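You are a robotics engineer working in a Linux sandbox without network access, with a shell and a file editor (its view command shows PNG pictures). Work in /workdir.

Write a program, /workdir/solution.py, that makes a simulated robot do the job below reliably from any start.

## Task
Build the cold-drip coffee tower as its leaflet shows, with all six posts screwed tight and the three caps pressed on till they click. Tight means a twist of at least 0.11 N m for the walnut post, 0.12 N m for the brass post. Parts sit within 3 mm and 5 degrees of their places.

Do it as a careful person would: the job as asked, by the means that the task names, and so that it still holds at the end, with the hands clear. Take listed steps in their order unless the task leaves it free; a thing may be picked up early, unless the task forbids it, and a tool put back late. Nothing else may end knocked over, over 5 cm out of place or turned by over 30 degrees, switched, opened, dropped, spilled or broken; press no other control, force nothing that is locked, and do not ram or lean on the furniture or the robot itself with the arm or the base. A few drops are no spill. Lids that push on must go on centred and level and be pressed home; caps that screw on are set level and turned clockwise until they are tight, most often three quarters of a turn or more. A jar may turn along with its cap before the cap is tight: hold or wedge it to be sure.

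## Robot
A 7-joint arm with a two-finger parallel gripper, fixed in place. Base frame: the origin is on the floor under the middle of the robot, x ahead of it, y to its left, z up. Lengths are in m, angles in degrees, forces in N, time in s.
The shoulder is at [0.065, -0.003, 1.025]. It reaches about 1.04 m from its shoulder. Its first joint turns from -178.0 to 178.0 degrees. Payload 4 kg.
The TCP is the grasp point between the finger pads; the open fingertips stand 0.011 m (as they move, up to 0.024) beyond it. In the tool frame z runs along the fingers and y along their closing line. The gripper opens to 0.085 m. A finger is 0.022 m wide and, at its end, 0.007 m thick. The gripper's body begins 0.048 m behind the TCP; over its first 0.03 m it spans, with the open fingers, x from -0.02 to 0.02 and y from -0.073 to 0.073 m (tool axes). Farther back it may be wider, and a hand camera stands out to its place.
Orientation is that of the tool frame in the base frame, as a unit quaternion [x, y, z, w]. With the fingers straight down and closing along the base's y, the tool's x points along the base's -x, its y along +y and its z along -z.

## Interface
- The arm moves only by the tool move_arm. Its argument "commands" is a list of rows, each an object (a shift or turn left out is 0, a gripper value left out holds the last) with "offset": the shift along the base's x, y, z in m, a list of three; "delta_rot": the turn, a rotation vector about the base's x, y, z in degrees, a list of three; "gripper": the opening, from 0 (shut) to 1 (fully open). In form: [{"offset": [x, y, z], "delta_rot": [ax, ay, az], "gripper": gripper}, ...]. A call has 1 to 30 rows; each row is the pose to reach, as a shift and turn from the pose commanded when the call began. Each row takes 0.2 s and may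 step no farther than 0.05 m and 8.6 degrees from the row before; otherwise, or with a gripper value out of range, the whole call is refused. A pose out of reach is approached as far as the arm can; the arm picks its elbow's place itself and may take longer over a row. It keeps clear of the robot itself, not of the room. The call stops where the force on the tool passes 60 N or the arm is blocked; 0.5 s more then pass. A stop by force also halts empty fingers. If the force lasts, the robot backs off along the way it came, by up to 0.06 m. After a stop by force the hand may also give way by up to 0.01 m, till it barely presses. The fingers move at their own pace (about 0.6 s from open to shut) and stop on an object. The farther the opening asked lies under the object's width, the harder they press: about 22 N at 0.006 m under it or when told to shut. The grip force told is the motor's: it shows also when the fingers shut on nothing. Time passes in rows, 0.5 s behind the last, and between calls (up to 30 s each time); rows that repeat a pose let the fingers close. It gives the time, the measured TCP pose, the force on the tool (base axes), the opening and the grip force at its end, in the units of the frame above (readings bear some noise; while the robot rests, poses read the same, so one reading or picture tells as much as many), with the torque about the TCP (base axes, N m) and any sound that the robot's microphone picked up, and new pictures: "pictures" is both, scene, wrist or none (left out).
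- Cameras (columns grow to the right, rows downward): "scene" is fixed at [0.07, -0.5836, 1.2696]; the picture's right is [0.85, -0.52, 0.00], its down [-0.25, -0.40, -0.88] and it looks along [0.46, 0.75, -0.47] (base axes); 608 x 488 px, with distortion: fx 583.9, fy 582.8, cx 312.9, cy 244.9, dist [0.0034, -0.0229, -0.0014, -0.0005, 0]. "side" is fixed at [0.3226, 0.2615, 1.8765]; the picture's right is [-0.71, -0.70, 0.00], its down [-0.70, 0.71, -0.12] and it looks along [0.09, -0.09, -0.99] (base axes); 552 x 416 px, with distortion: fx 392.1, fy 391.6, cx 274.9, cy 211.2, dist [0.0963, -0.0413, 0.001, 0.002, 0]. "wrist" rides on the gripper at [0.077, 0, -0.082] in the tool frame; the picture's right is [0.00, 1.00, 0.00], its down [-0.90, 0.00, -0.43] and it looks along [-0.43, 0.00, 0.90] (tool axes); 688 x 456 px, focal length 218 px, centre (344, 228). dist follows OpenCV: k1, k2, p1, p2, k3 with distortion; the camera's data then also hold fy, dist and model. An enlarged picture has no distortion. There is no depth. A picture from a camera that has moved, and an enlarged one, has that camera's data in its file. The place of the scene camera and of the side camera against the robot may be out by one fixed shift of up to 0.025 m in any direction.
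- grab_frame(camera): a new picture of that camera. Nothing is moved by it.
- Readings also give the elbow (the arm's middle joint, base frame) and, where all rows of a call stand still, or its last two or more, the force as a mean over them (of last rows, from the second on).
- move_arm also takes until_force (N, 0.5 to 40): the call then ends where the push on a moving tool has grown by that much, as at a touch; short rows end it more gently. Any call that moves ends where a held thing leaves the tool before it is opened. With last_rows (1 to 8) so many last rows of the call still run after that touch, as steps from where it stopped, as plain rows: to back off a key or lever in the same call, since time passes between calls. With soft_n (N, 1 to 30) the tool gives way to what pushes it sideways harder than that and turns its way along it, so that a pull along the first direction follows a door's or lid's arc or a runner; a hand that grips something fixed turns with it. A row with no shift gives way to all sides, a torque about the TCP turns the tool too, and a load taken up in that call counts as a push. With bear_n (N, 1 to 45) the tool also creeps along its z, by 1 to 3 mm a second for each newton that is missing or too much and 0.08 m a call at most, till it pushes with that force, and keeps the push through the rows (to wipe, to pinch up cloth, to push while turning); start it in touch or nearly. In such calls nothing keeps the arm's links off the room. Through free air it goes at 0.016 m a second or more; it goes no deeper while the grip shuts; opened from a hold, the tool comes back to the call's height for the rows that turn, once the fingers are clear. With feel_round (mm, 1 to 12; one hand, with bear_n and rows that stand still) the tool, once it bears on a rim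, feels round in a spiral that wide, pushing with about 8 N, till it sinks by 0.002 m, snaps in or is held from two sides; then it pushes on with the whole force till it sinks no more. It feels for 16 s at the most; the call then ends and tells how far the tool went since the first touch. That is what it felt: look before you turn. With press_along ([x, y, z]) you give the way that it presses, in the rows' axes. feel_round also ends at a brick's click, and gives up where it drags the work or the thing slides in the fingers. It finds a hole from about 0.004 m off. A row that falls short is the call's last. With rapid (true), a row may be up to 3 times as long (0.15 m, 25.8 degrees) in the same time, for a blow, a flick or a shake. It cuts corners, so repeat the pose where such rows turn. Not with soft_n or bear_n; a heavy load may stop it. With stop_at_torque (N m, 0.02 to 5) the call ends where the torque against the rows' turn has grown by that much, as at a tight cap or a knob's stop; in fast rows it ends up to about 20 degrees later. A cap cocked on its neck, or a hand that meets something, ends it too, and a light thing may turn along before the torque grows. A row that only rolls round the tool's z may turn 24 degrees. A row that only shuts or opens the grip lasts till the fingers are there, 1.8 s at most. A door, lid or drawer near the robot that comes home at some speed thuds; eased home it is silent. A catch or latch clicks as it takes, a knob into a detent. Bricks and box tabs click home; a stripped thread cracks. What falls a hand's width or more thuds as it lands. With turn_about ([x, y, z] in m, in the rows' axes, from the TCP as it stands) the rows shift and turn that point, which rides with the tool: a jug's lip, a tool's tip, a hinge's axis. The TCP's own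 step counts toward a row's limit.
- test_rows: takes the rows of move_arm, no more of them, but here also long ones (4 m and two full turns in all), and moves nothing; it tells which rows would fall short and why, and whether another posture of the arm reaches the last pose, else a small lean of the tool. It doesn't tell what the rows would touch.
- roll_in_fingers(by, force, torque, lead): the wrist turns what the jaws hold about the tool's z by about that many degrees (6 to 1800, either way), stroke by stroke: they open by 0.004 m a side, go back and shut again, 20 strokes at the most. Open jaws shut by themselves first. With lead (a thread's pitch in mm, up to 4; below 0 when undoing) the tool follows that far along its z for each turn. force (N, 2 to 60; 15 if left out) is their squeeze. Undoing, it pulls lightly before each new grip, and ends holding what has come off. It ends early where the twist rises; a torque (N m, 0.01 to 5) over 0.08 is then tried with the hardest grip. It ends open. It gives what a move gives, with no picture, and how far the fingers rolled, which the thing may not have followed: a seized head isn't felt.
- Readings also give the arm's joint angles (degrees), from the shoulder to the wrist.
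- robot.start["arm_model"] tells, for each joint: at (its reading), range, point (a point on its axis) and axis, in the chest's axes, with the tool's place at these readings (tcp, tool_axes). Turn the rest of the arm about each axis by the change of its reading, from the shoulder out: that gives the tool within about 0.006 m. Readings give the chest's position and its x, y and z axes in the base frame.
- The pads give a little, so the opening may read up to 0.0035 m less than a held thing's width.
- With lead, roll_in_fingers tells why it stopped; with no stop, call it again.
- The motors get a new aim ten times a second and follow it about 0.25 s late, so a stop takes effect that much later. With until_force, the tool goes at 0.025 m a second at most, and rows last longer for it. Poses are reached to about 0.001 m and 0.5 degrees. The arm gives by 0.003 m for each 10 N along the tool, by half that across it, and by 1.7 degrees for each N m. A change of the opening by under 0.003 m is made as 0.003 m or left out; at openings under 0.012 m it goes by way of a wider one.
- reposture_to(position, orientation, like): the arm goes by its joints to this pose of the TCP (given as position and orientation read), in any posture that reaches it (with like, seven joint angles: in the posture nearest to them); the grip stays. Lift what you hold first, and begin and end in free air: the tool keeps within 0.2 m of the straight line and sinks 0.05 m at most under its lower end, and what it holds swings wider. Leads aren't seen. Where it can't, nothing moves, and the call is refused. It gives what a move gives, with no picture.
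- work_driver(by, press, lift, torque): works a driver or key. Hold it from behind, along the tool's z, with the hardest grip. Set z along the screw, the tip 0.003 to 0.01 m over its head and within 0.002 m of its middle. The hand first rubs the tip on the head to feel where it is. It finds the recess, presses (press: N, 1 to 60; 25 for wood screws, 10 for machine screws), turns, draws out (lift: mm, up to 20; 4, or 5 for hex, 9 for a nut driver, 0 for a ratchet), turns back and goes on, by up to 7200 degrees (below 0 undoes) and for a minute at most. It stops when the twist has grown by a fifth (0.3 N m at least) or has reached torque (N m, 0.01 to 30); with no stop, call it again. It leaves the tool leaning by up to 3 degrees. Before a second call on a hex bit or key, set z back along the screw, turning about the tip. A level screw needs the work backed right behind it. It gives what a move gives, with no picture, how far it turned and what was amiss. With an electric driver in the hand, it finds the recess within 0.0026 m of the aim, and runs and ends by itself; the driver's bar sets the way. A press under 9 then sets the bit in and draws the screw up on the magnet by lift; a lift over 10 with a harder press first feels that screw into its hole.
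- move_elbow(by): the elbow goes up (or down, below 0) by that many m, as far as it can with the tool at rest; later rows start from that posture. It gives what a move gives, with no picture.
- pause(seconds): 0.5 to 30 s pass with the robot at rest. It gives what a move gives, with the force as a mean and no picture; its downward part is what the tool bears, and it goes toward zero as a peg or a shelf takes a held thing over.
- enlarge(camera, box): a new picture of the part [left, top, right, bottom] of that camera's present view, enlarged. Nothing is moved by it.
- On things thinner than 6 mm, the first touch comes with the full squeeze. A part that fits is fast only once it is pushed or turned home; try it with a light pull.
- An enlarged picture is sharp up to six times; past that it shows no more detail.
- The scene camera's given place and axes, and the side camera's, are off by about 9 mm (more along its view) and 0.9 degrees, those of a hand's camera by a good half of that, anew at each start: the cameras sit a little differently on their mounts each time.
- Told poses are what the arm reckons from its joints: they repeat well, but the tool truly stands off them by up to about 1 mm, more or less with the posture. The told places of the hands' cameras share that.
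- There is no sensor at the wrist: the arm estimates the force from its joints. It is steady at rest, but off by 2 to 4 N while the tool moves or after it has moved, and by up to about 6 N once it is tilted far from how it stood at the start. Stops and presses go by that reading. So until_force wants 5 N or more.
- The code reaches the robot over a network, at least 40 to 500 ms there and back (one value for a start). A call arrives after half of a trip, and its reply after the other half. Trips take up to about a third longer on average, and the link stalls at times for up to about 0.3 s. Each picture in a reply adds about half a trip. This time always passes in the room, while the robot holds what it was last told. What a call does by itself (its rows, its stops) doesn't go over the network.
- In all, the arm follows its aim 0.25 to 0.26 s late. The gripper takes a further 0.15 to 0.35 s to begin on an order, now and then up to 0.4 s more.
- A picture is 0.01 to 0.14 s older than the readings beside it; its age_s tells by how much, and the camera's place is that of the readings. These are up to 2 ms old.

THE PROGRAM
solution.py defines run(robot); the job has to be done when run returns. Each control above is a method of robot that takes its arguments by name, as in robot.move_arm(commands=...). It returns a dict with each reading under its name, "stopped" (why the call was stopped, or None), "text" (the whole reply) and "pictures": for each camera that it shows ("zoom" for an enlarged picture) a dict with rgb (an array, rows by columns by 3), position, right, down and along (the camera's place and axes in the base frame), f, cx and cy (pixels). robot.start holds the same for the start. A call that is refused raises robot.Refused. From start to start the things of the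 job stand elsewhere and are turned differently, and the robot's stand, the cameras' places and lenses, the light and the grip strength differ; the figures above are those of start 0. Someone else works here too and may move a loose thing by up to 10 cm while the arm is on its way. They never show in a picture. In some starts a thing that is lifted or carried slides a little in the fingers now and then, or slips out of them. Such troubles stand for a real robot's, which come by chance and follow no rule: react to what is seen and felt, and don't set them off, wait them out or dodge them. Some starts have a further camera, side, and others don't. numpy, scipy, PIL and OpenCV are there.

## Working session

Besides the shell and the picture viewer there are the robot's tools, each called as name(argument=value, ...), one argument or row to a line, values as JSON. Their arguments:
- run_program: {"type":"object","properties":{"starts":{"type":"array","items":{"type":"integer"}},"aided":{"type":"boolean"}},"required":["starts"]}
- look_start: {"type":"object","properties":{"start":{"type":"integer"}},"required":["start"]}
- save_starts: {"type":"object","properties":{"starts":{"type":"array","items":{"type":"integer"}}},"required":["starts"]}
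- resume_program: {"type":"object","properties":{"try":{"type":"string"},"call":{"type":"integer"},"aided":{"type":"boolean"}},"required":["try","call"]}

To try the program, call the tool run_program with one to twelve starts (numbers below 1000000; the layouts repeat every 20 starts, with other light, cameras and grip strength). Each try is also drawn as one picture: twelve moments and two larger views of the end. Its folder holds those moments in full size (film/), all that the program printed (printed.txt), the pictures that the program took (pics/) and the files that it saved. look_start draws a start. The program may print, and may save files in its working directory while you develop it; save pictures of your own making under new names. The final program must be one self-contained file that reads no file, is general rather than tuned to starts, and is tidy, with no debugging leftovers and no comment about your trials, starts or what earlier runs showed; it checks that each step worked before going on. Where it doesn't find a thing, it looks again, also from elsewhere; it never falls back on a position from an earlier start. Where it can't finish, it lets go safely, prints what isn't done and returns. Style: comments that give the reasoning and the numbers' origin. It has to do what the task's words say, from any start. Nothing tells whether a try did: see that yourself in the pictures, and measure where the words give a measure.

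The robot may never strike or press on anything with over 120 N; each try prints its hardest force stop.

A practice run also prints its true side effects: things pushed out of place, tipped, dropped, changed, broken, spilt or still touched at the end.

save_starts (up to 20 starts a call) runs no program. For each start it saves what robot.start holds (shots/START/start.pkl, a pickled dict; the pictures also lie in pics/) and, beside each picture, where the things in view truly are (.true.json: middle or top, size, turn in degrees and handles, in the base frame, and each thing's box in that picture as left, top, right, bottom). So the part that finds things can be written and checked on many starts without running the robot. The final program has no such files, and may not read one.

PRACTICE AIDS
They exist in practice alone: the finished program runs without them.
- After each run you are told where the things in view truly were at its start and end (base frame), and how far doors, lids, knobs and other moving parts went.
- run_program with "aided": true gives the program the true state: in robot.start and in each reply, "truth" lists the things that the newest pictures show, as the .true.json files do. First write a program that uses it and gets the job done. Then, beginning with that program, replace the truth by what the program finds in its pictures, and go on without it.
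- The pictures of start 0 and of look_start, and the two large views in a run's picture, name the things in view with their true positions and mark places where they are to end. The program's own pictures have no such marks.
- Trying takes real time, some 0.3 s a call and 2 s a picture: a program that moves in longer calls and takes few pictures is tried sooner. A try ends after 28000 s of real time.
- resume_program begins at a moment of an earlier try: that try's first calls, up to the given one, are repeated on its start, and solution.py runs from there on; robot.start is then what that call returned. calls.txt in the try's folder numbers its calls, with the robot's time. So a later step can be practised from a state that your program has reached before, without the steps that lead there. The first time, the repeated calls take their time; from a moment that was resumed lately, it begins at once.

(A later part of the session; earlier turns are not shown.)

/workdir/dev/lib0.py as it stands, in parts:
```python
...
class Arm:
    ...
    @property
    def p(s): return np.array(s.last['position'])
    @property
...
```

View /workdir/pics/a.png

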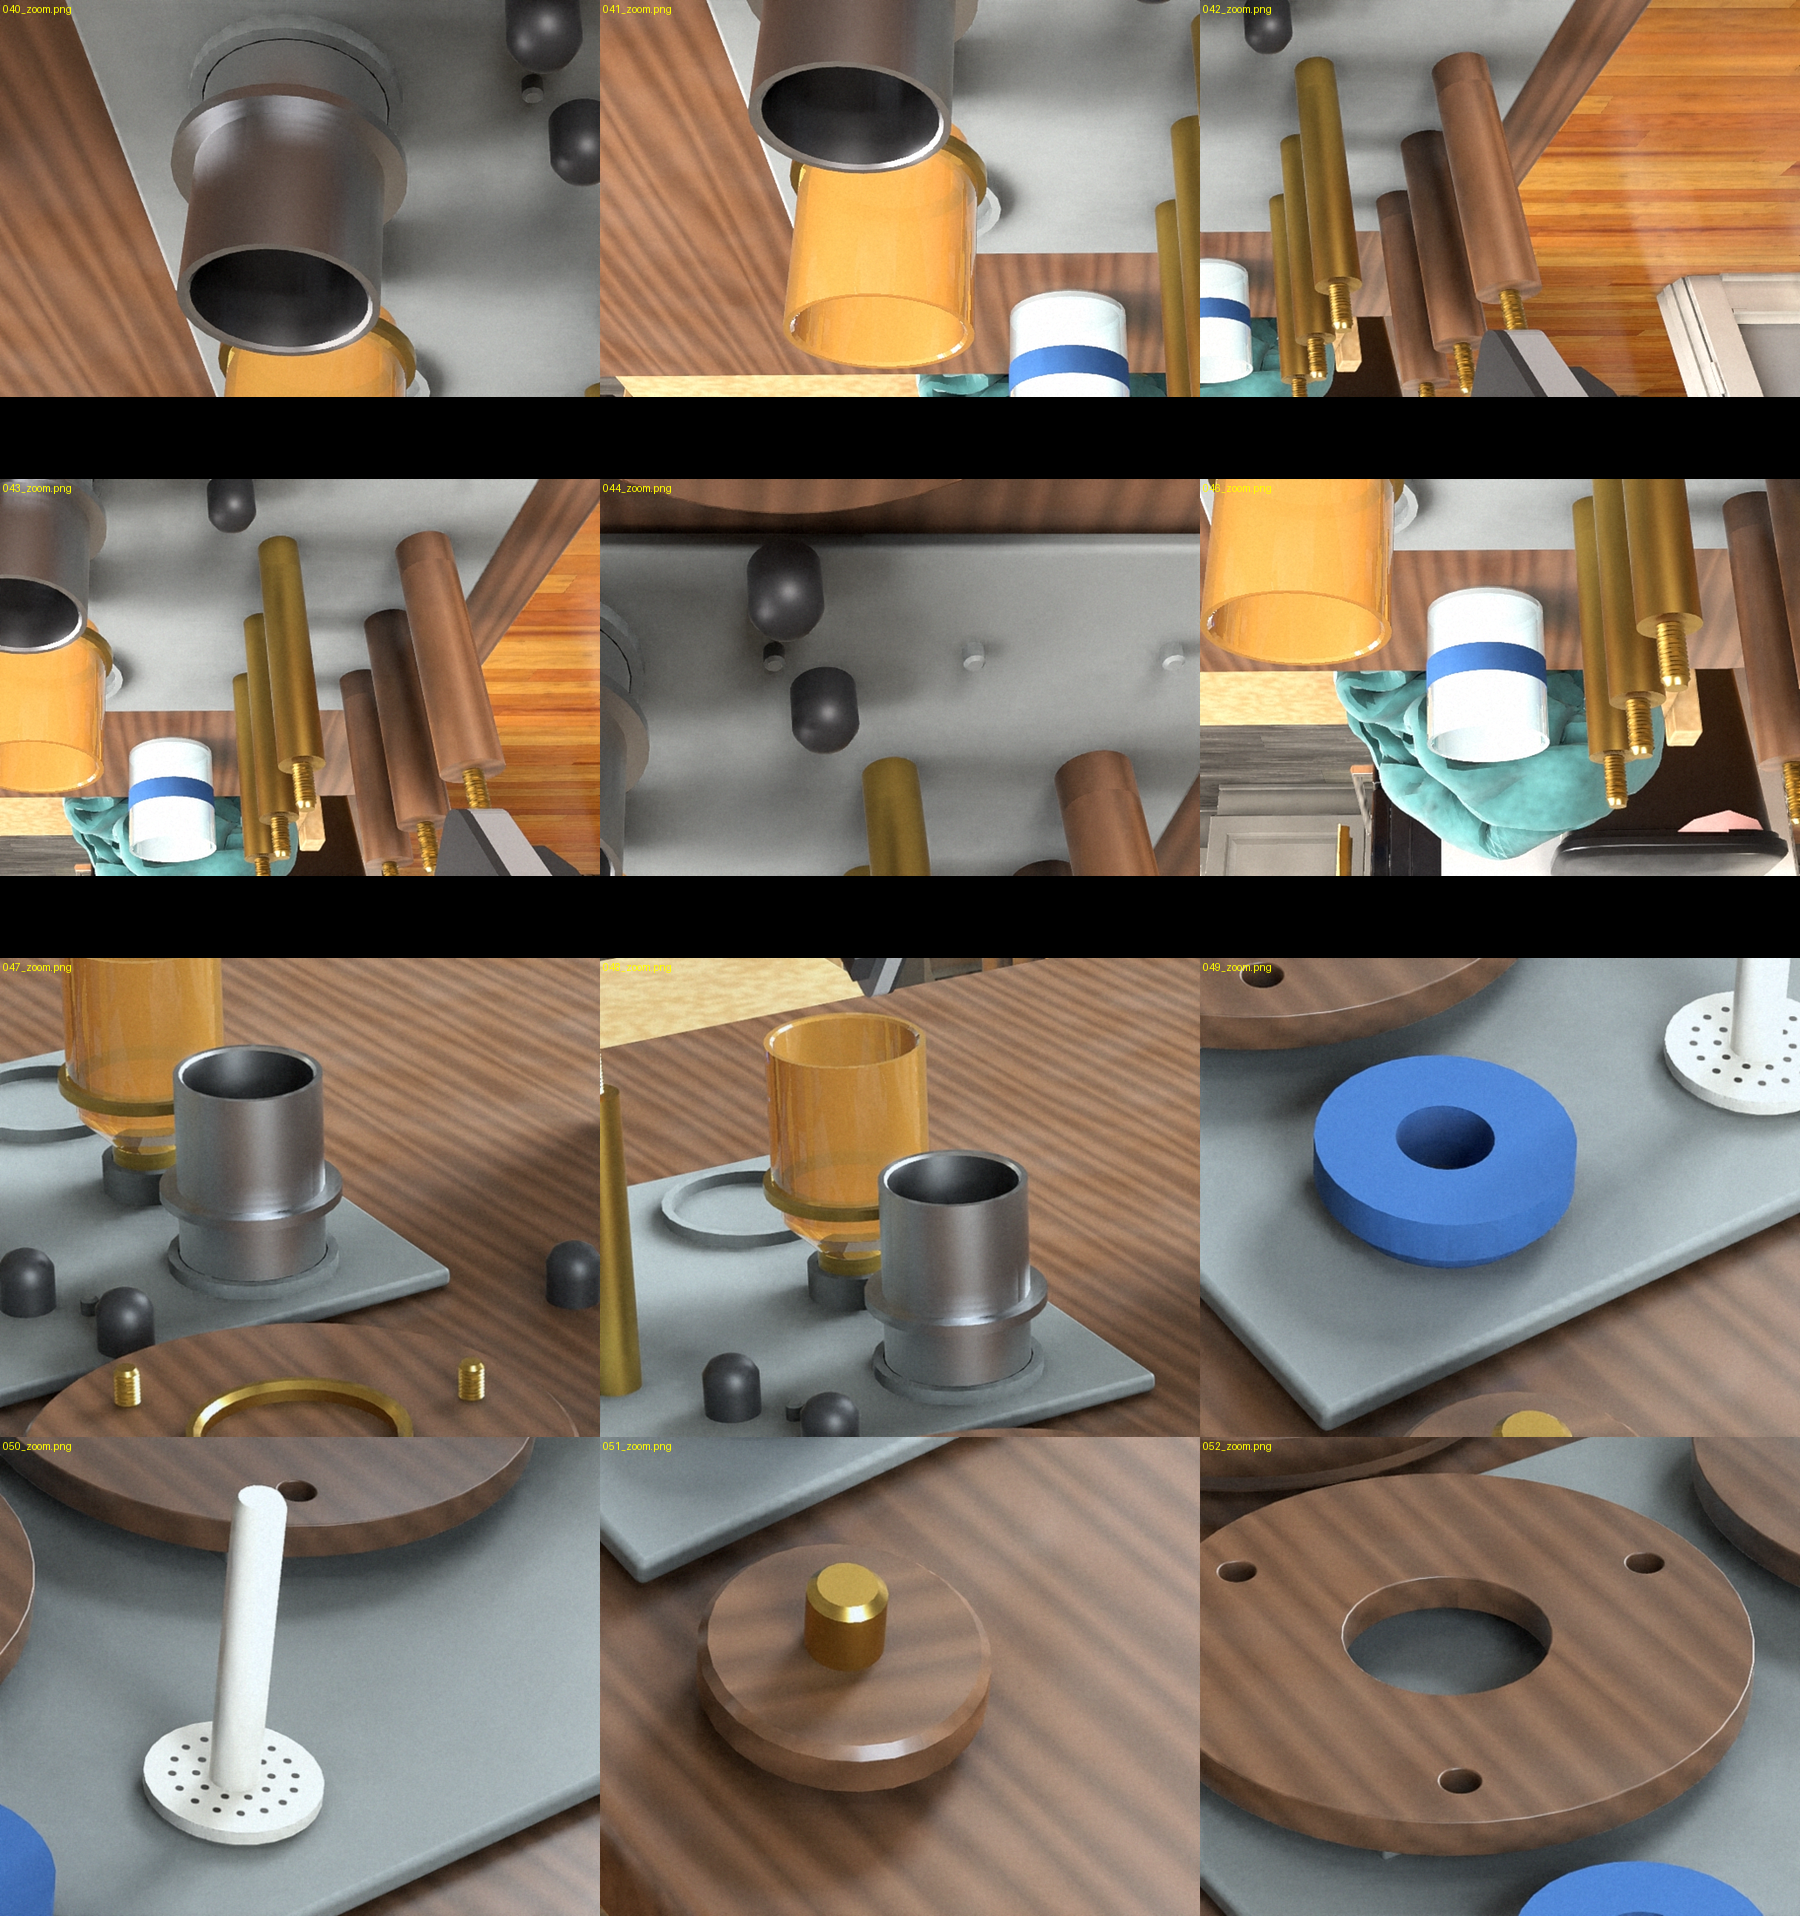

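View /workdir/pics/b.png

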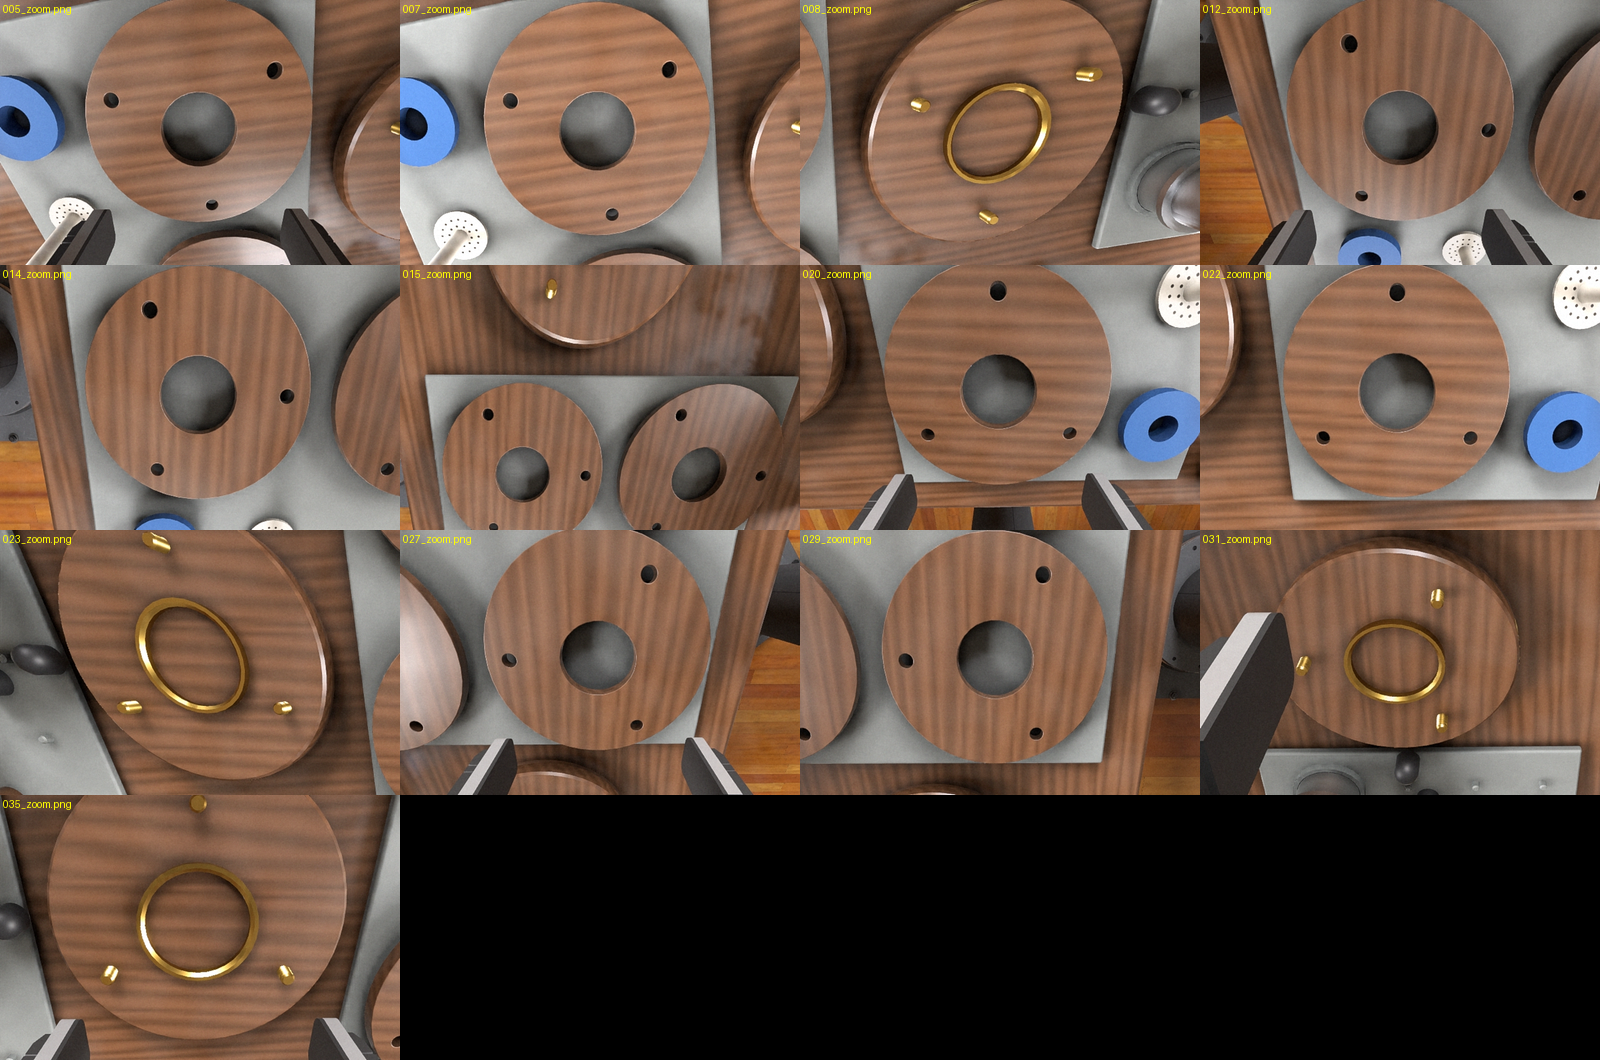

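```bash
cd /workdir; cat > dev/vis0.py <<'E'
import numpy as np, cv2
from scipy.spatial.transform import Rotation as Rot
MM=1e-3
def unit(v): 
    v=np.asarray(v,float); return v/np.linalg.norm(v,axis=-1,keepdims=True)
class View:
    def __init__(s,pic,corr=None):
        s.rgb=pic['rgb']; s.f,s.cx,s.cy=pic['f'],pic['cx'],pic['cy']
        A=np.column_stack([pic['right'],pic['down'],pic['along']]); u,_,vt=np.linalg.svd(A)
        s.R0=u@vt; s.C0=np.array(pic['position'],float); s.set(np.zeros(6) if corr is None else corr)
        s.img=cv2.GaussianBlur(s.rgb.astype(np.float32),(0,0),0.8)
    def set(s,c):
        s.C=s.C0+s.R0@c[:3]; s.R=s.R0@Rot.from_rotvec(c[3:6]).as_matrix()
    def proj(s,X):
        q=(X-s.C)@s.R
        return np.stack([s.cx+s.f*q[...,0]/q[...,2],s.cy+s.f*q[...,1]/q[...,2]],-1)+OFF
    def ray(s,uv):
        uv=np.asarray(uv,float)-OFF
        return unit(np.stack([(uv[...,0]-s.cx)/s.f,(uv[...,1]-s.cy)/s.f,np.ones(uv.shape[:-1])],-1)@s.R.T)
    def hit(s,uv,z):
        d=s.ray(uv); return s.C+d*((z-s.C[2])/d[...,2])[...,None]
OFF=-0.5
def circle(c,r,n=80):
    a=np.arange(n)*2*np.pi/n
    e=np.stack([np.cos(a),np.sin(a),0*a],1); t=np.stack([-np.sin(a),np.cos(a),0*a],1)
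    return np.asarray(c)+r*e,t
def edges(v,X,T,w):
    p=v.proj(X); t=unit(v.proj(X+1e-4*T)-p); n=np.stack([t[:,1],-t[:,0]],1)
    k=np.arange(-w-1,w+1.01,0.5)
    acc=0
    for o in (-1.5,0,1.5):
        q=(p[:,None]+k[None,:,None]*n[:,None]+o*t[:,None]).astype(np.float32)
        acc=acc+cv2.remap(v.img,q[...,0],q[...,1],cv2.INTER_LINEAR,borderMode=cv2.BORDER_REPLICATE)/3
    g=np.linalg.norm(acc[:,2:]-acc[:,:-2],axis=2); k=k[1:-1]
    a,b,c=g[:,:-2],g[:,1:-1],g[:,2:]
    pk=(b>a)&(b>=c)
    off=k[1:-1]+0.25*(a-c)/np.minimum(a-2*b+c,-1e-6)
    H,W=v.img.shape[:2]
    ok=(p[:,0]>3)&(p[:,0]<W-4)&(p[:,1]>3)&(p[:,1]<H-4)
    return p,n,np.where(pk,off,0),np.where(pk&ok[:,None],b,0)
def solve(model,x0,steps,sched=(12,6,3,1.5,1,1),prior=None,verbose=False):
    """model(x)-> list of (view,X,T) with views set; numeric jac"""
    x=np.array(x0,float); steps=np.array(steps,float)
    for sg in sched:
        obs=[(edges(v,X,T,2.5*sg+1)) for v,X,T in model(x)]
        n=np.concatenate([o[1] for o in obs]); p=np.concatenate([o[0] for o in obs])
        off=np.concatenate([o[2] for o in obs]); g=np.concatenate([o[3] for o in obs])
        J=np.zeros((len(p),len(x)))
        for i in range(len(x)):
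            if steps[i]==0: continue
            y=x.copy(); y[i]+=steps[i]*1e-3
            J[:,i]=((np.concatenate([v.proj(X) for v,X,T in model(y)])-p)*n).sum(1)*1e3
        d=np.zeros(len(x)); s=g**2/(g**2+15**2)*g**.5
        for it in range(8):
            w=s*np.exp(-0.5*((off-(J@d)[:,None])/sg)**2); ws=w.sum(1)
            t=(w*off).sum(1)/(ws+1e-9); W=ws/(ws+0.7)
            d=np.linalg.solve(J.T@(J*W[:,None])+np.eye(len(x))*1e-2,J.T@(W*t))
        x=x+d*steps
        res=t-J@d
        if verbose: print(sg,'inl',W.mean().round(2),'rms',np.sqrt((W*res**2).sum()/W.sum()).round(2))
    model(x)
    return x,W,res
def draw(v,pts,scale=1):
    im=cv2.resize(v.rgb[...,::-1].copy(),None,fx=scale,fy=scale,interpolation=cv2.INTER_CUBIC)
    for X in pts:
        for u in v.proj(X):
            if abs(u).max()<1e4: cv2.circle(im,(int((u[0]+.5)*scale*16-8),int((u[1]+.5)*scale*16-8)),10,(0,255,0),-1,cv2.LINE_AA,4)
    return im
E
cat > dev/cal1.py <<'E'
import sys,pickle; sys.path.insert(0,'/workdir/dev')
from vis0 import *
log=pickle.load(open('runs/004_start0/survey0.pkl','rb'))
V=[View(l['pic']) for l in log if l['tag']=='shelf']
print([(l['pic']['f'],l['pic']['cx'],l['pic']['cy']) for l in log][:4])
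def shelf(c,yaw,R0,R1,R2,pc):
    P=[circle(c,R0,120),circle(c,R1,80)]
    for k in range(3):
        a=yaw+k*2*np.pi/3; P.append(circle(np.array(c)+pc*np.array([np.cos(a),np.sin(a),0]),R2,24))
    return np.concatenate([p[0] for p in P]),np.concatenate([p[1] for p in P])
# per view independent pose of shelf
def model(x):
    X,T=shelf(x[6:9],x[9],*x[10:14])
    for v in V: v.set(x[:6])
    return [(v,X,T) for v in V]
x0=[0]*6+[0.468,0.01,0.776,0,0.077,0.0257,0.005,0.062]
st=[1e-3]*3+[1e-2]*3+[1e-3,1e-3,0,1e-2]+[0,0,0,0]
x,W,res=solve(model,x0,st,sched=(16,12,8,5,3),verbose=True)
st=[1e-3]*3+[1e-2]*3+[1e-3,1e-3,0,1e-2]+[1e-3]*4
x,W,res=solve(model,x,st,sched=(4,3,2,1.5,1,1),verbose=True)
print(np.round(x*1e3,2))
for v in V:
    def m(y): return [(v,)+shelf(y[:3],y[3],*x[10:14])]
    y,W,res=solve(m,x[6:10],[1e-3,1e-3,1e-3,1e-2],sched=(3,2,1,1))
    print(np.round(y*1e3,2),W.mean().round(2),np.sqrt((W*res**2).sum()/W.sum()).round(2))
X,T=shelf(x[6:9],x[9],*x[10:14])
cv2.imwrite('pics/a.png',np.vstack([np.hstack([draw(v,[X])[:450,:680] for v in V[i:i+2]]) for i in (0,4)]))
np.save('dev/corr0.npy',x[:6])
E
python3 dev/cal1.py
```

```text
[(407.6, 342.1, 291.5), (681.2, 347.1, 424.8), (710.4, -149.5, 394.1), (407.8, 344.0, 292.5)]
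16 inl 0.87 rms 4.14
12 inl 0.87 rms 2.59
8 inl 0.86 rms 1.51
5 inl 0.85 rms 1.13
3 inl 0.84 rms 0.99
4 inl 0.85 rms 0.56
3 inl 0.84 rms 0.46
2 inl 0.84 rms 0.38
1.5 inl 0.83 rms 0.37
1 inl 0.82 rms 0.37
1 inl 0.82 rms 0.37
[ -5.76   3.43  -3.37   2.14  56.22 -87.15 468.76  10.69 776.    99.49
  76.75  26.08   4.82  61.06]
[468.71  10.74 776.19  99.19] 0.82 0.32
[468.8   10.72 776.    99.25] 0.86 0.34
[468.7   10.62 776.09  99.74] 0.81 0.28
[468.69  10.58 775.94  99.16] 0.83 0.35
[468.86  10.77 775.85  99.7 ] 0.81 0.34
[468.86  10.7  775.96  99.38] 0.82 0.33
[468.65  10.73 775.88 100.07] 0.81 0.33
[468.74  10.66 776.13  99.78] 0.82 0.33
```

View /workdir/pics/a.png

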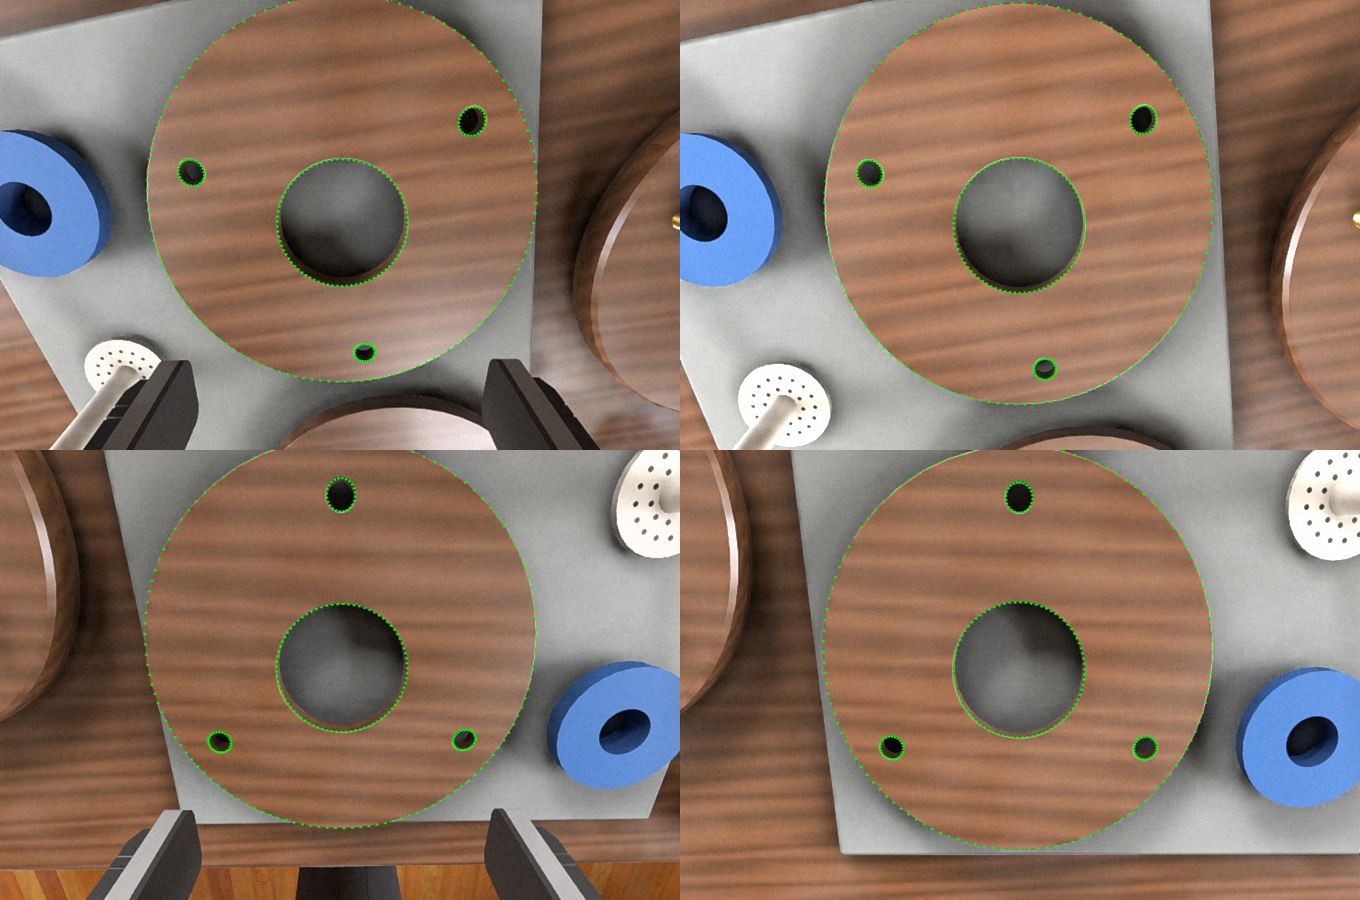

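```bash
cd /workdir; cat >> dev/vis0.py <<'E'

def frame(axis):
    a=unit(axis); h=np.array([1.,0,0]) if abs(a[0])<0.9 else np.array([0,1.,0])
    y=unit(np.cross(a,h)); return np.column_stack([np.cross(y,a),y,a])
def hidden(P,C,prof,eps=4e-4):
    """P points, C eye, both in the solid's frame; prof (n,2)"""
    D=C-P; L=np.linalg.norm(D,axis=1); D=D/L[:,None]; out=np.zeros(len(P),bool)
    for (r0,z0),(r1,z1) in zip(prof[:-1],prof[1:]):
        if abs(z1-z0)<1e-6:
            t=(z0-P[:,2])/np.where(abs(D[:,2])<1e-9,1e-9,D[:,2]); r=np.linalg.norm(P[:,:2]+t[:,None]*D[:,:2],axis=1)
            out|=(t>eps)&(t<L)&(r>min(r0,r1))&(r<max(r0,r1))
        else:
            k=(r1-r0)/(z1-z0); rp=r0+k*(P[:,2]-z0)
            a=D[:,0]**2+D[:,1]**2-(k*D[:,2])**2; b=P[:,0]*D[:,0]+P[:,1]*D[:,1]-rp*k*D[:,2]; c=P[:,0]**2+P[:,1]**2-rp**2
            q=b*b-a*c; s=np.sqrt(np.maximum(q,0)); a=np.where(abs(a)<1e-12,1e-12,a)
            for t in ((-b-s)/a,(-b+s)/a):
                z=P[:,2]+t*D[:,2]
                out|=(s>2e-4*abs(a))&(t>eps)&(t<L)&(z>min(z0,z1))&(z<max(z0,z1))
    return out
def outline(prof,C,n=48,m=10,rims=None):
    X=[];T=[]
    rho=np.hypot(C[0],C[1]); phi=np.arctan2(C[1],C[0])
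    for i,(r,z) in enumerate(prof):
        if r>1e-4 and (rims is None or i in rims):
            x,t=circle([0,0,z],r,n); X.append(x); T.append(t)
    for (r0,z0),(r1,z1) in zip(prof[:-1],prof[1:]):
        if z1-z0>1e-4:
            k=(r1-r0)/(z1-z0); c=np.clip((r0+k*(C[2]-z0))/rho,-1,1)
            for sg in (-1,1):
                a=phi+sg*np.arccos(c); u=(np.arange(m)+.5)/m
                r=r0+u*(r1-r0); X.append(np.stack([r*np.cos(a),r*np.sin(a),z0+u*(z1-z0)],1))
                T.append(np.tile(unit([k*np.cos(a),k*np.sin(a),1]),(m,1)))
    return np.concatenate(X),np.concatenate(T)
E
cat > dev/cal2.py <<'E'
import sys,pickle; sys.path.insert(0,'/workdir/dev')
from vis0 import *
log=pickle.load(open('runs/004_start0/survey0.pkl','rb'))
V=[View(l['pic']) for l in log if l['tag']=='shelf']
VB=[View(l['pic']) for l in log if l['tag']=='base']
def shelf(c,yaw,R0,R1,R2,pc):
    P=[circle(c,R0,120),circle(c,R1,80)]
    for k in range(3):
        a=yaw+k*2*np.pi/3; P.append(circle(np.array(c)+pc*np.array([np.cos(a),np.sin(a),0]),R2,24))
    return np.concatenate([p[0] for p in P]),np.concatenate([p[1] for p in P])
def model(x):
    X,T=shelf(x[6:9],x[9],*x[10:14])
    for v in V+VB: v.set(x[:6])
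    return [(v,X,T) for v in V+[VB[1]]]
x=[0]*6+[0.468,0.01,0.776,0,0.07675,0.0261,0.0048,0.061]
st=[1e-3]*3+[1e-2]*3+[1e-3,1e-3,0,1e-2]+[0,0,0,0]
x,W,res=solve(model,x,st,sched=(16,12,8,5,3,2,1,1),verbose=True)
print(np.round(x*1e3,2))
np.save('dev/corr0.npy',x[:6])
# rectified views of the base
ims=[]
for z in (0.772,):
  for v in (VB[4],VB[0],VB[2]):
    g=np.mgrid[-90:90:0.25,-90:90:0.25]*1e-3
    P=np.stack([0.52-g[0],0.2-g[1],z+0*g[0]],-1); uv=v.proj(P).astype(np.float32)
    ims.append(cv2.remap(v.rgb[...,::-1].copy(),uv[...,0],uv[...,1],cv2.INTER_CUBIC))
cv2.imwrite('pics/a.png',np.hstack(ims))
E
python3 dev/cal2.py
```

```text
16 inl 0.86 rms 4.13
12 inl 0.86 rms 2.55
8 inl 0.85 rms 1.3
5 inl 0.84 rms 0.71
3 inl 0.83 rms 0.45
2 inl 0.82 rms 0.38
1 inl 0.81 rms 0.37
1 inl 0.81 rms 0.36
[ -5.97   3.48  -3.33   2.35  58.23 -91.44 468.75  10.68 776.   104.24
  76.75  26.1    4.8   61.  ]
```

```bash
cd /workdir; sed -i 's/st=\[1e-3\]\*3+\[1e-2\]\*3+\[1e-3,1e-3,0,1e-2\]/st=[1e-3]*3+[1e-2]*3+[1e-3,1e-3,0,0]/' dev/cal2.py; python3 dev/cal2.py | tail -3; python3 -c "
import cv2; im=cv2.imread('/workdir/pics/a.png'); cv2.imwrite('/workdir/pics/a.png',im[:,:1440])"
```

```text
1 inl 0.81 rms 0.38
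[ -1.1    2.98  -3.52   0.99  12.87   2.43 468.79  10.58 776.     0.
  76.75  26.1    4.8   61.  ]
```

View /workdir/pics/a.png

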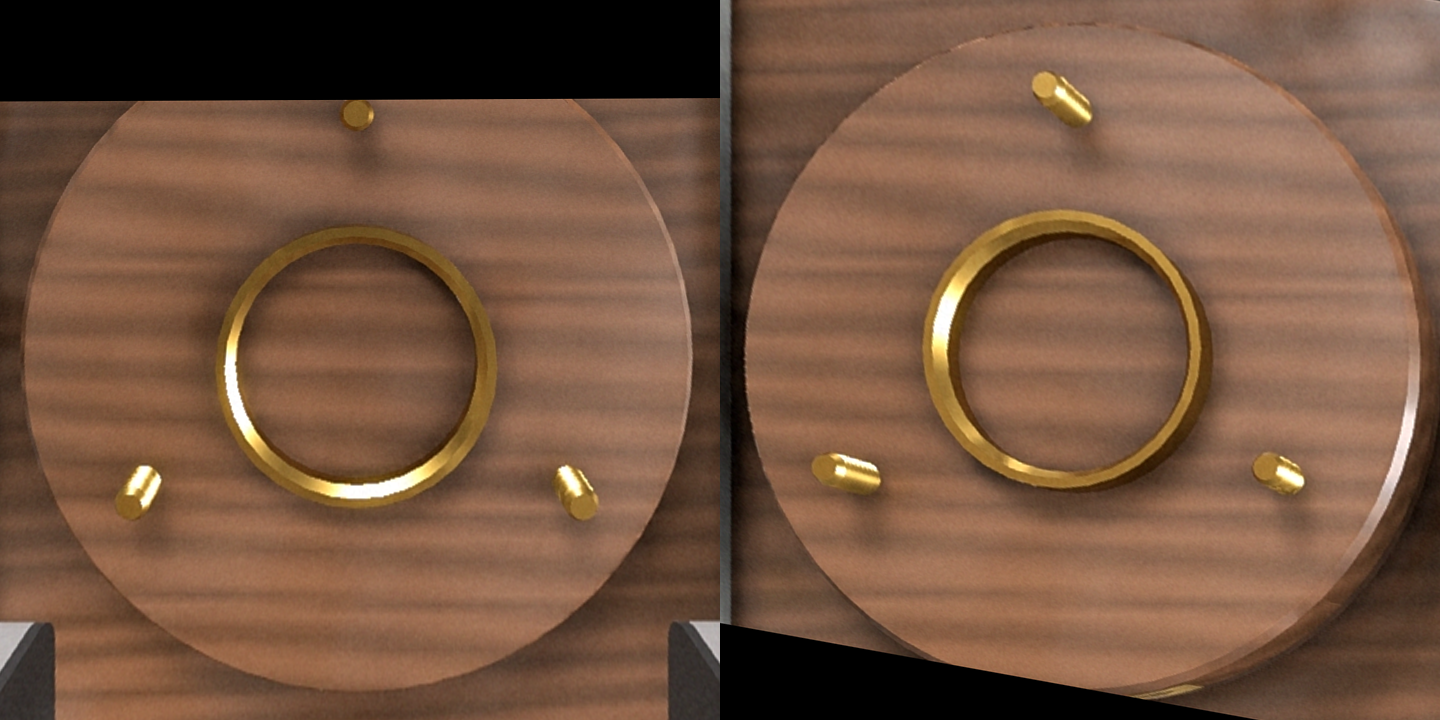

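```bash
cd /workdir; cat > dev/prof1.py <<'E'
import sys,pickle,json,glob; sys.path.insert(0,'/workdir/dev')
from vis0 import *
from PIL import Image
np.set_printoptions(suppress=True,linewidth=150)
log=pickle.load(open('runs/004_start0/survey0.pkl','rb')); corr=np.load('dev/corr0.npy')
def load(n):
    d=json.load(open(f'runs/004_start0/pics/{n:03d}_zoom.json')); d['rgb']=np.array(Image.open(f'runs/004_start0/pics/{n:03d}_zoom.png').convert('RGB')); return d
W={t:[View(l['pic'],corr) for l in log if l['tag']==t] for t in set(l['tag'] for l in log)}
S={n:View(load(n)) for n in range(47,53)}
def fitp(name,views,pos,prof,x0,free,posfree=(1,1,0),sched=(8,5,3,2,1.5,1),scene=None,multi=None):
    pos=np.array(pos,float); keep={}
    def model(x):
        out=[]
        for v in views:
            XX=[];TT=[]
            P=np.array(prof(*x[3:]))*1e-3; c=pos+x[:3]*1e-3
            X,T=outline(P,v.C-c,n=60,m=12)
            if id(v) not in keep: keep[id(v)]=~hidden(X,v.C-c,P)
            k=keep[id(v)]
            if len(k)!=len(X): print('len',name)
            out.append((v,X[k]+c,T[k]))
        return out
    x=np.r_[0,0,0,x0]
    x,Wt,res=solve(model,x,list(posfree)+[0]*len(x0),sched=(10,6,4)); keep.clear()
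    x,Wt,res=solve(model,x,list(posfree)+list(free),sched=sched[2:]); keep.clear()
    print(name,np.round(x,2),Wt.mean().round(2))
    return [cv2.resize(draw(v,[X]),(600,440)) for v,X,T in model(x)]
# scene camera
def shelf(c,yaw,R0=.07675,R1=.0261,R2=.0048,pc=.061):
    P=[circle(c,R0,120),circle(c,R1,80)]
    for k in range(3):
        a=yaw+k*2*np.pi/3; P.append(circle(np.array(c)+pc*np.array([np.cos(a),np.sin(a),0]),R2,24))
    return np.concatenate([p[0] for p in P]),np.concatenate([p[1] for p in P])
def m(x):
    for v in S.values(): v.set(x)
    return [(S[52],)+shelf([.468,.01,.776],0),(S[49],)+circle([.44,-.113,.775],.029),(S[47],)+circle([.585,.345,.828],.025),(S[48],)+circle([.585,.42,.853],.025)]
x,_,_=solve(m,np.zeros(6),[0,0,0,1e-2,1e-2,0],sched=(40,30,20))
x,_,_=solve(m,x,[1e-3]*3+[1e-2]*3,sched=(20,12,8,5,3,2,1,1),verbose=False); print(x*1e3)
ims=[]
ims+=fitp('cup',W['cup']+[S[47]],[.585,.345,.758],lambda r,rc,z0,z1,h,ri:[(r,5),(r,z0),(rc,z0),(rc,z1),(r,z1),(r,h),(ri,h),(ri,5)],[25,31,22,26,70,22.5],[1]*6)
ims+=fitp('jar',W['jar']+[S[48]],[.585,.42,.758],lambda r,rc,z0,z1,h,ri,zc,rn,zn:[(rn,12),(rn,zn),(r,zc),(r,z0),(rc,z0),(rc,z1),(r,z1),(r,h),(ri,h),(ri,5)],[25,31,38,42,95,22.5,28,10,17],[1]*9)
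ims+=fitp('lid',[S[49]]+W['shelf'][4:5],[.44,-.113,.758],lambda r,rp,z0,h,rh:[(rp-1.5,0),(rp,2),(rp,z0),(r,z0),(r,h),(rh,h),(rh,0)],[29,26,7,17,11],[1]*5)
ims+=fitp('screen',[S[50]],[.53,-.113,.758],lambda r,t,rr,h:[(r,0),(r,t),(rr,t),(rr,h),(0,h)],[21,3,6,83],[1]*4)
ims+=fitp('jarlid',[S[51]],[.397,-.201,.75],lambda r,z0,z1,c,rk,h,ck:[(22,0),(22,z0),(r,z0),(r,z1-c),(r-c,z1),(rk,z1),(rk,h-ck),(rk-ck,h),(0,h)],[29,7,17,2,8,32,2],[1]*7)
ims+=fitp('beaker',W['beaker'],[.521,.634,.75],lambda r,z0,z1,h:[(r,0),(r,z0),(r,z1),(r,h),(26.5,h),(26.5,3)],[29,27,42,70],[1]*4)
ims+=fitp('wal',W['wal'],[.415,.395,.758],lambda r,h,rs:[(r,0),(r,h),(rs,h),(rs,128.5),(rs-1.2,130),(0,130)],[12,110,3.75],[1]*3)
ims+=fitp('brass',W['brass'],[.48,.395,.758],lambda r,h,rs,t:[(r,0),(r,h),(rs,h),(rs,t-1.5),(rs-1.2,t),(0,t)],[9,105,3.75,123],[1]*4)
ims+=fitp('cap',W['cap']+[S[48]],[.505,.356,.758],lambda r,h:[(r,0),(r,h)],[9.5,12],[1,0])
while len(ims)%3: ims.append(ims[0]*0)
cv2.imwrite('pics/a.png',np.vstack([np.hstack(ims[i:i+3]) for i in range(0,len(ims),3)]))
E
python3 dev/prof1.py
```

```text
[ 9.17097563  4.21203036  7.14999438 -4.61711914  6.22663357  5.17061793]
len cupTraceback (most recent call last):
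  File "/workdir/dev/prof1.py", line 40, in <module>
    ims+=fitp('cup',W['cup']+[S[47]],[.585,.345,.758],lambda r,rc,z0,z1,h,ri:[(r,5),(r,z0),(rc,z0),(rc,z1),(r,z1),(r,h),(ri,h),(ri,5)],[25,31,22,26,70,22.5],[1]*6)
         ~~~~^^^^^^^^^^^^^^^^^^^^^^^^^^^^^^^^^^^^^^^^^^^^^^^^^^^^^^^^^^^^^^^^^^^^^^^^^^^^^^^^^^^^^^^^^^^^^^^^^^^^^^^^^^^^^^^^^^^^^^^^^^^^^^^^^^^^^^^^^^^^^^^^^^^^^^
  File "/workdir/dev/prof1.py", line 25, in fitp
    x,Wt,res=solve(model,x,list(posfree)+list(free),sched=sched[2:]); keep.clear()
             ~~~~~^^^^^^^^^^^^^^^^^^^^^^^^^^^^^^^^^^^^^^^^^^^^^^^^^^
  File "/workdir/dev/vis0.py", line 61, in solve
    model(x)
    ~~~~~^^^
  File "/workdir/dev/prof1.py", line 21, in model
    out.append((v,X[k]+c,T[k]))
                  ~^^^
IndexError: boolean index did not match indexed array along axis 0; size of axis is 528 but size of corresponding boolean axis is 552
```

View /workdir/pics/a.png

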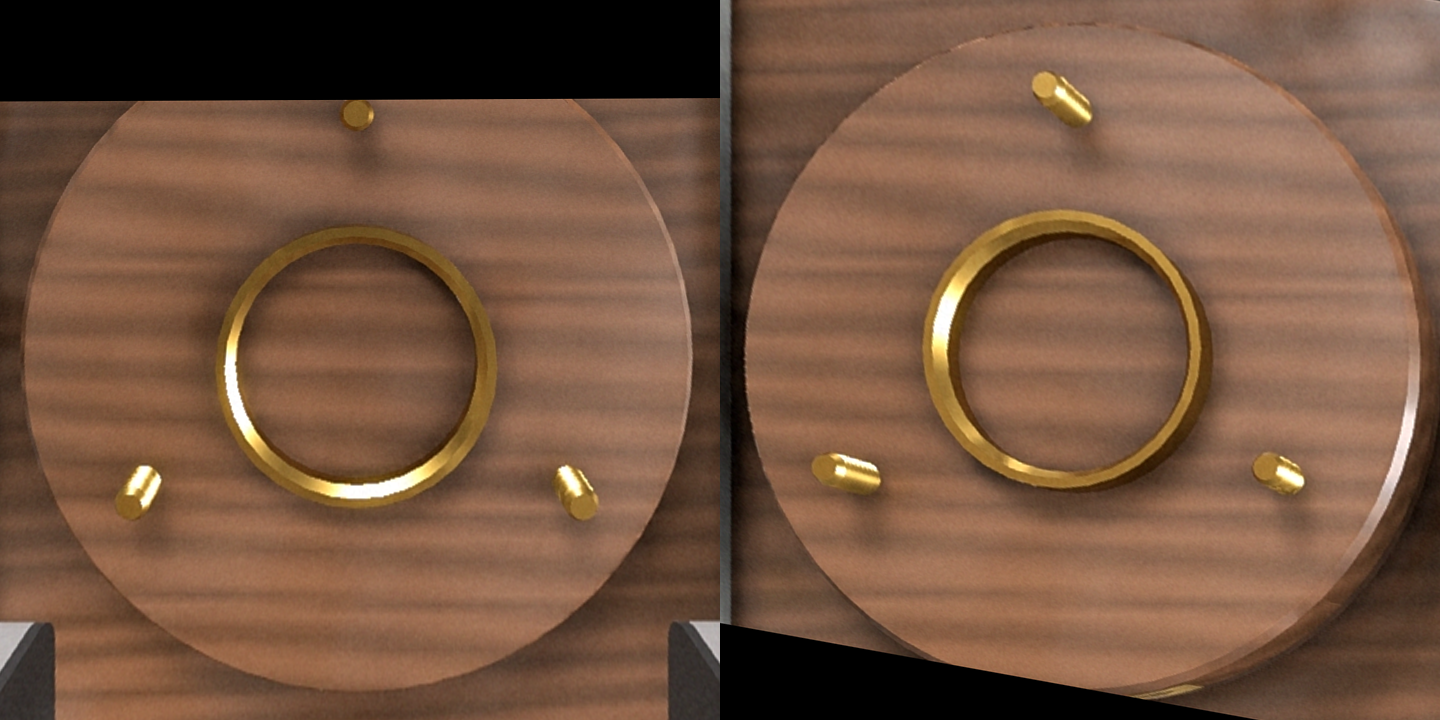

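```bash
cd /workdir; python3 - <<'E'
s=open('dev/prof1.py').read()
s=s.replace("sched=(10,6,4)); keep.clear()","sched=(10,6,4,2)); keep.clear()").replace("sched=(8,5,3,2,1.5,1)","sched=(8,5,3,2.5,2,1.5,1)")
s=s.replace("X,T=outline(P,v.C-c,n=60,m=12)","X,T=outline(P,v.C-c,n=60,m=12,up=np.diff(np.array(prof(*x0))[:,1])>.1)")
open('dev/prof1.py','w').write(s)
s=open('dev/vis0.py').read()
s=s.replace("rims=None):","rims=None,up=None):").replace("""    for (r0,z0),(r1,z1) in zip(prof[:-1],prof[1:]):
        if z1-z0>1e-4:""","""    for i,((r0,z0),(r1,z1)) in enumerate(zip(prof[:-1],prof[1:])):
        if (z1-z0>1e-4 if up is None else up[i]):""")
open('dev/vis0.py','w').write(s)
E
python3 dev/prof1.py
```

```text
[ 9.17097563  4.21203036  7.14999438 -4.61711914  6.22663357  5.17061793]
cup [ 0.7   0.91  0.   25.07 31.   25.62 25.67 69.72 22.88] 0.6
jar [ 0.9   1.75  0.   25.93 31.02 39.38 42.94 94.42 26.   30.   12.35 12.71] 0.48
lid [ 0.44  0.51  0.   28.98 25.38  6.51 16.55 10.86] 0.74
screen [ 1.19  1.36  0.   20.96  3.61  5.92 81.02] 0.7
jarlid [ 0.11 -0.05  0.   28.9   6.98 17.02  2.01  7.96 31.99  2.02] 0.68
beaker [ 0.82  3.25  0.   29.08 28.29 42.28 68.96] 0.76
wal [  0.85  -0.2    0.    11.96 107.91   2.81] 0.52
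brass [  0.72   0.05   0.     8.91 105.13   3.56 122.4 ] 0.78
cap [ 0.58  1.35  0.    9.64 12.  ] 0.5
```

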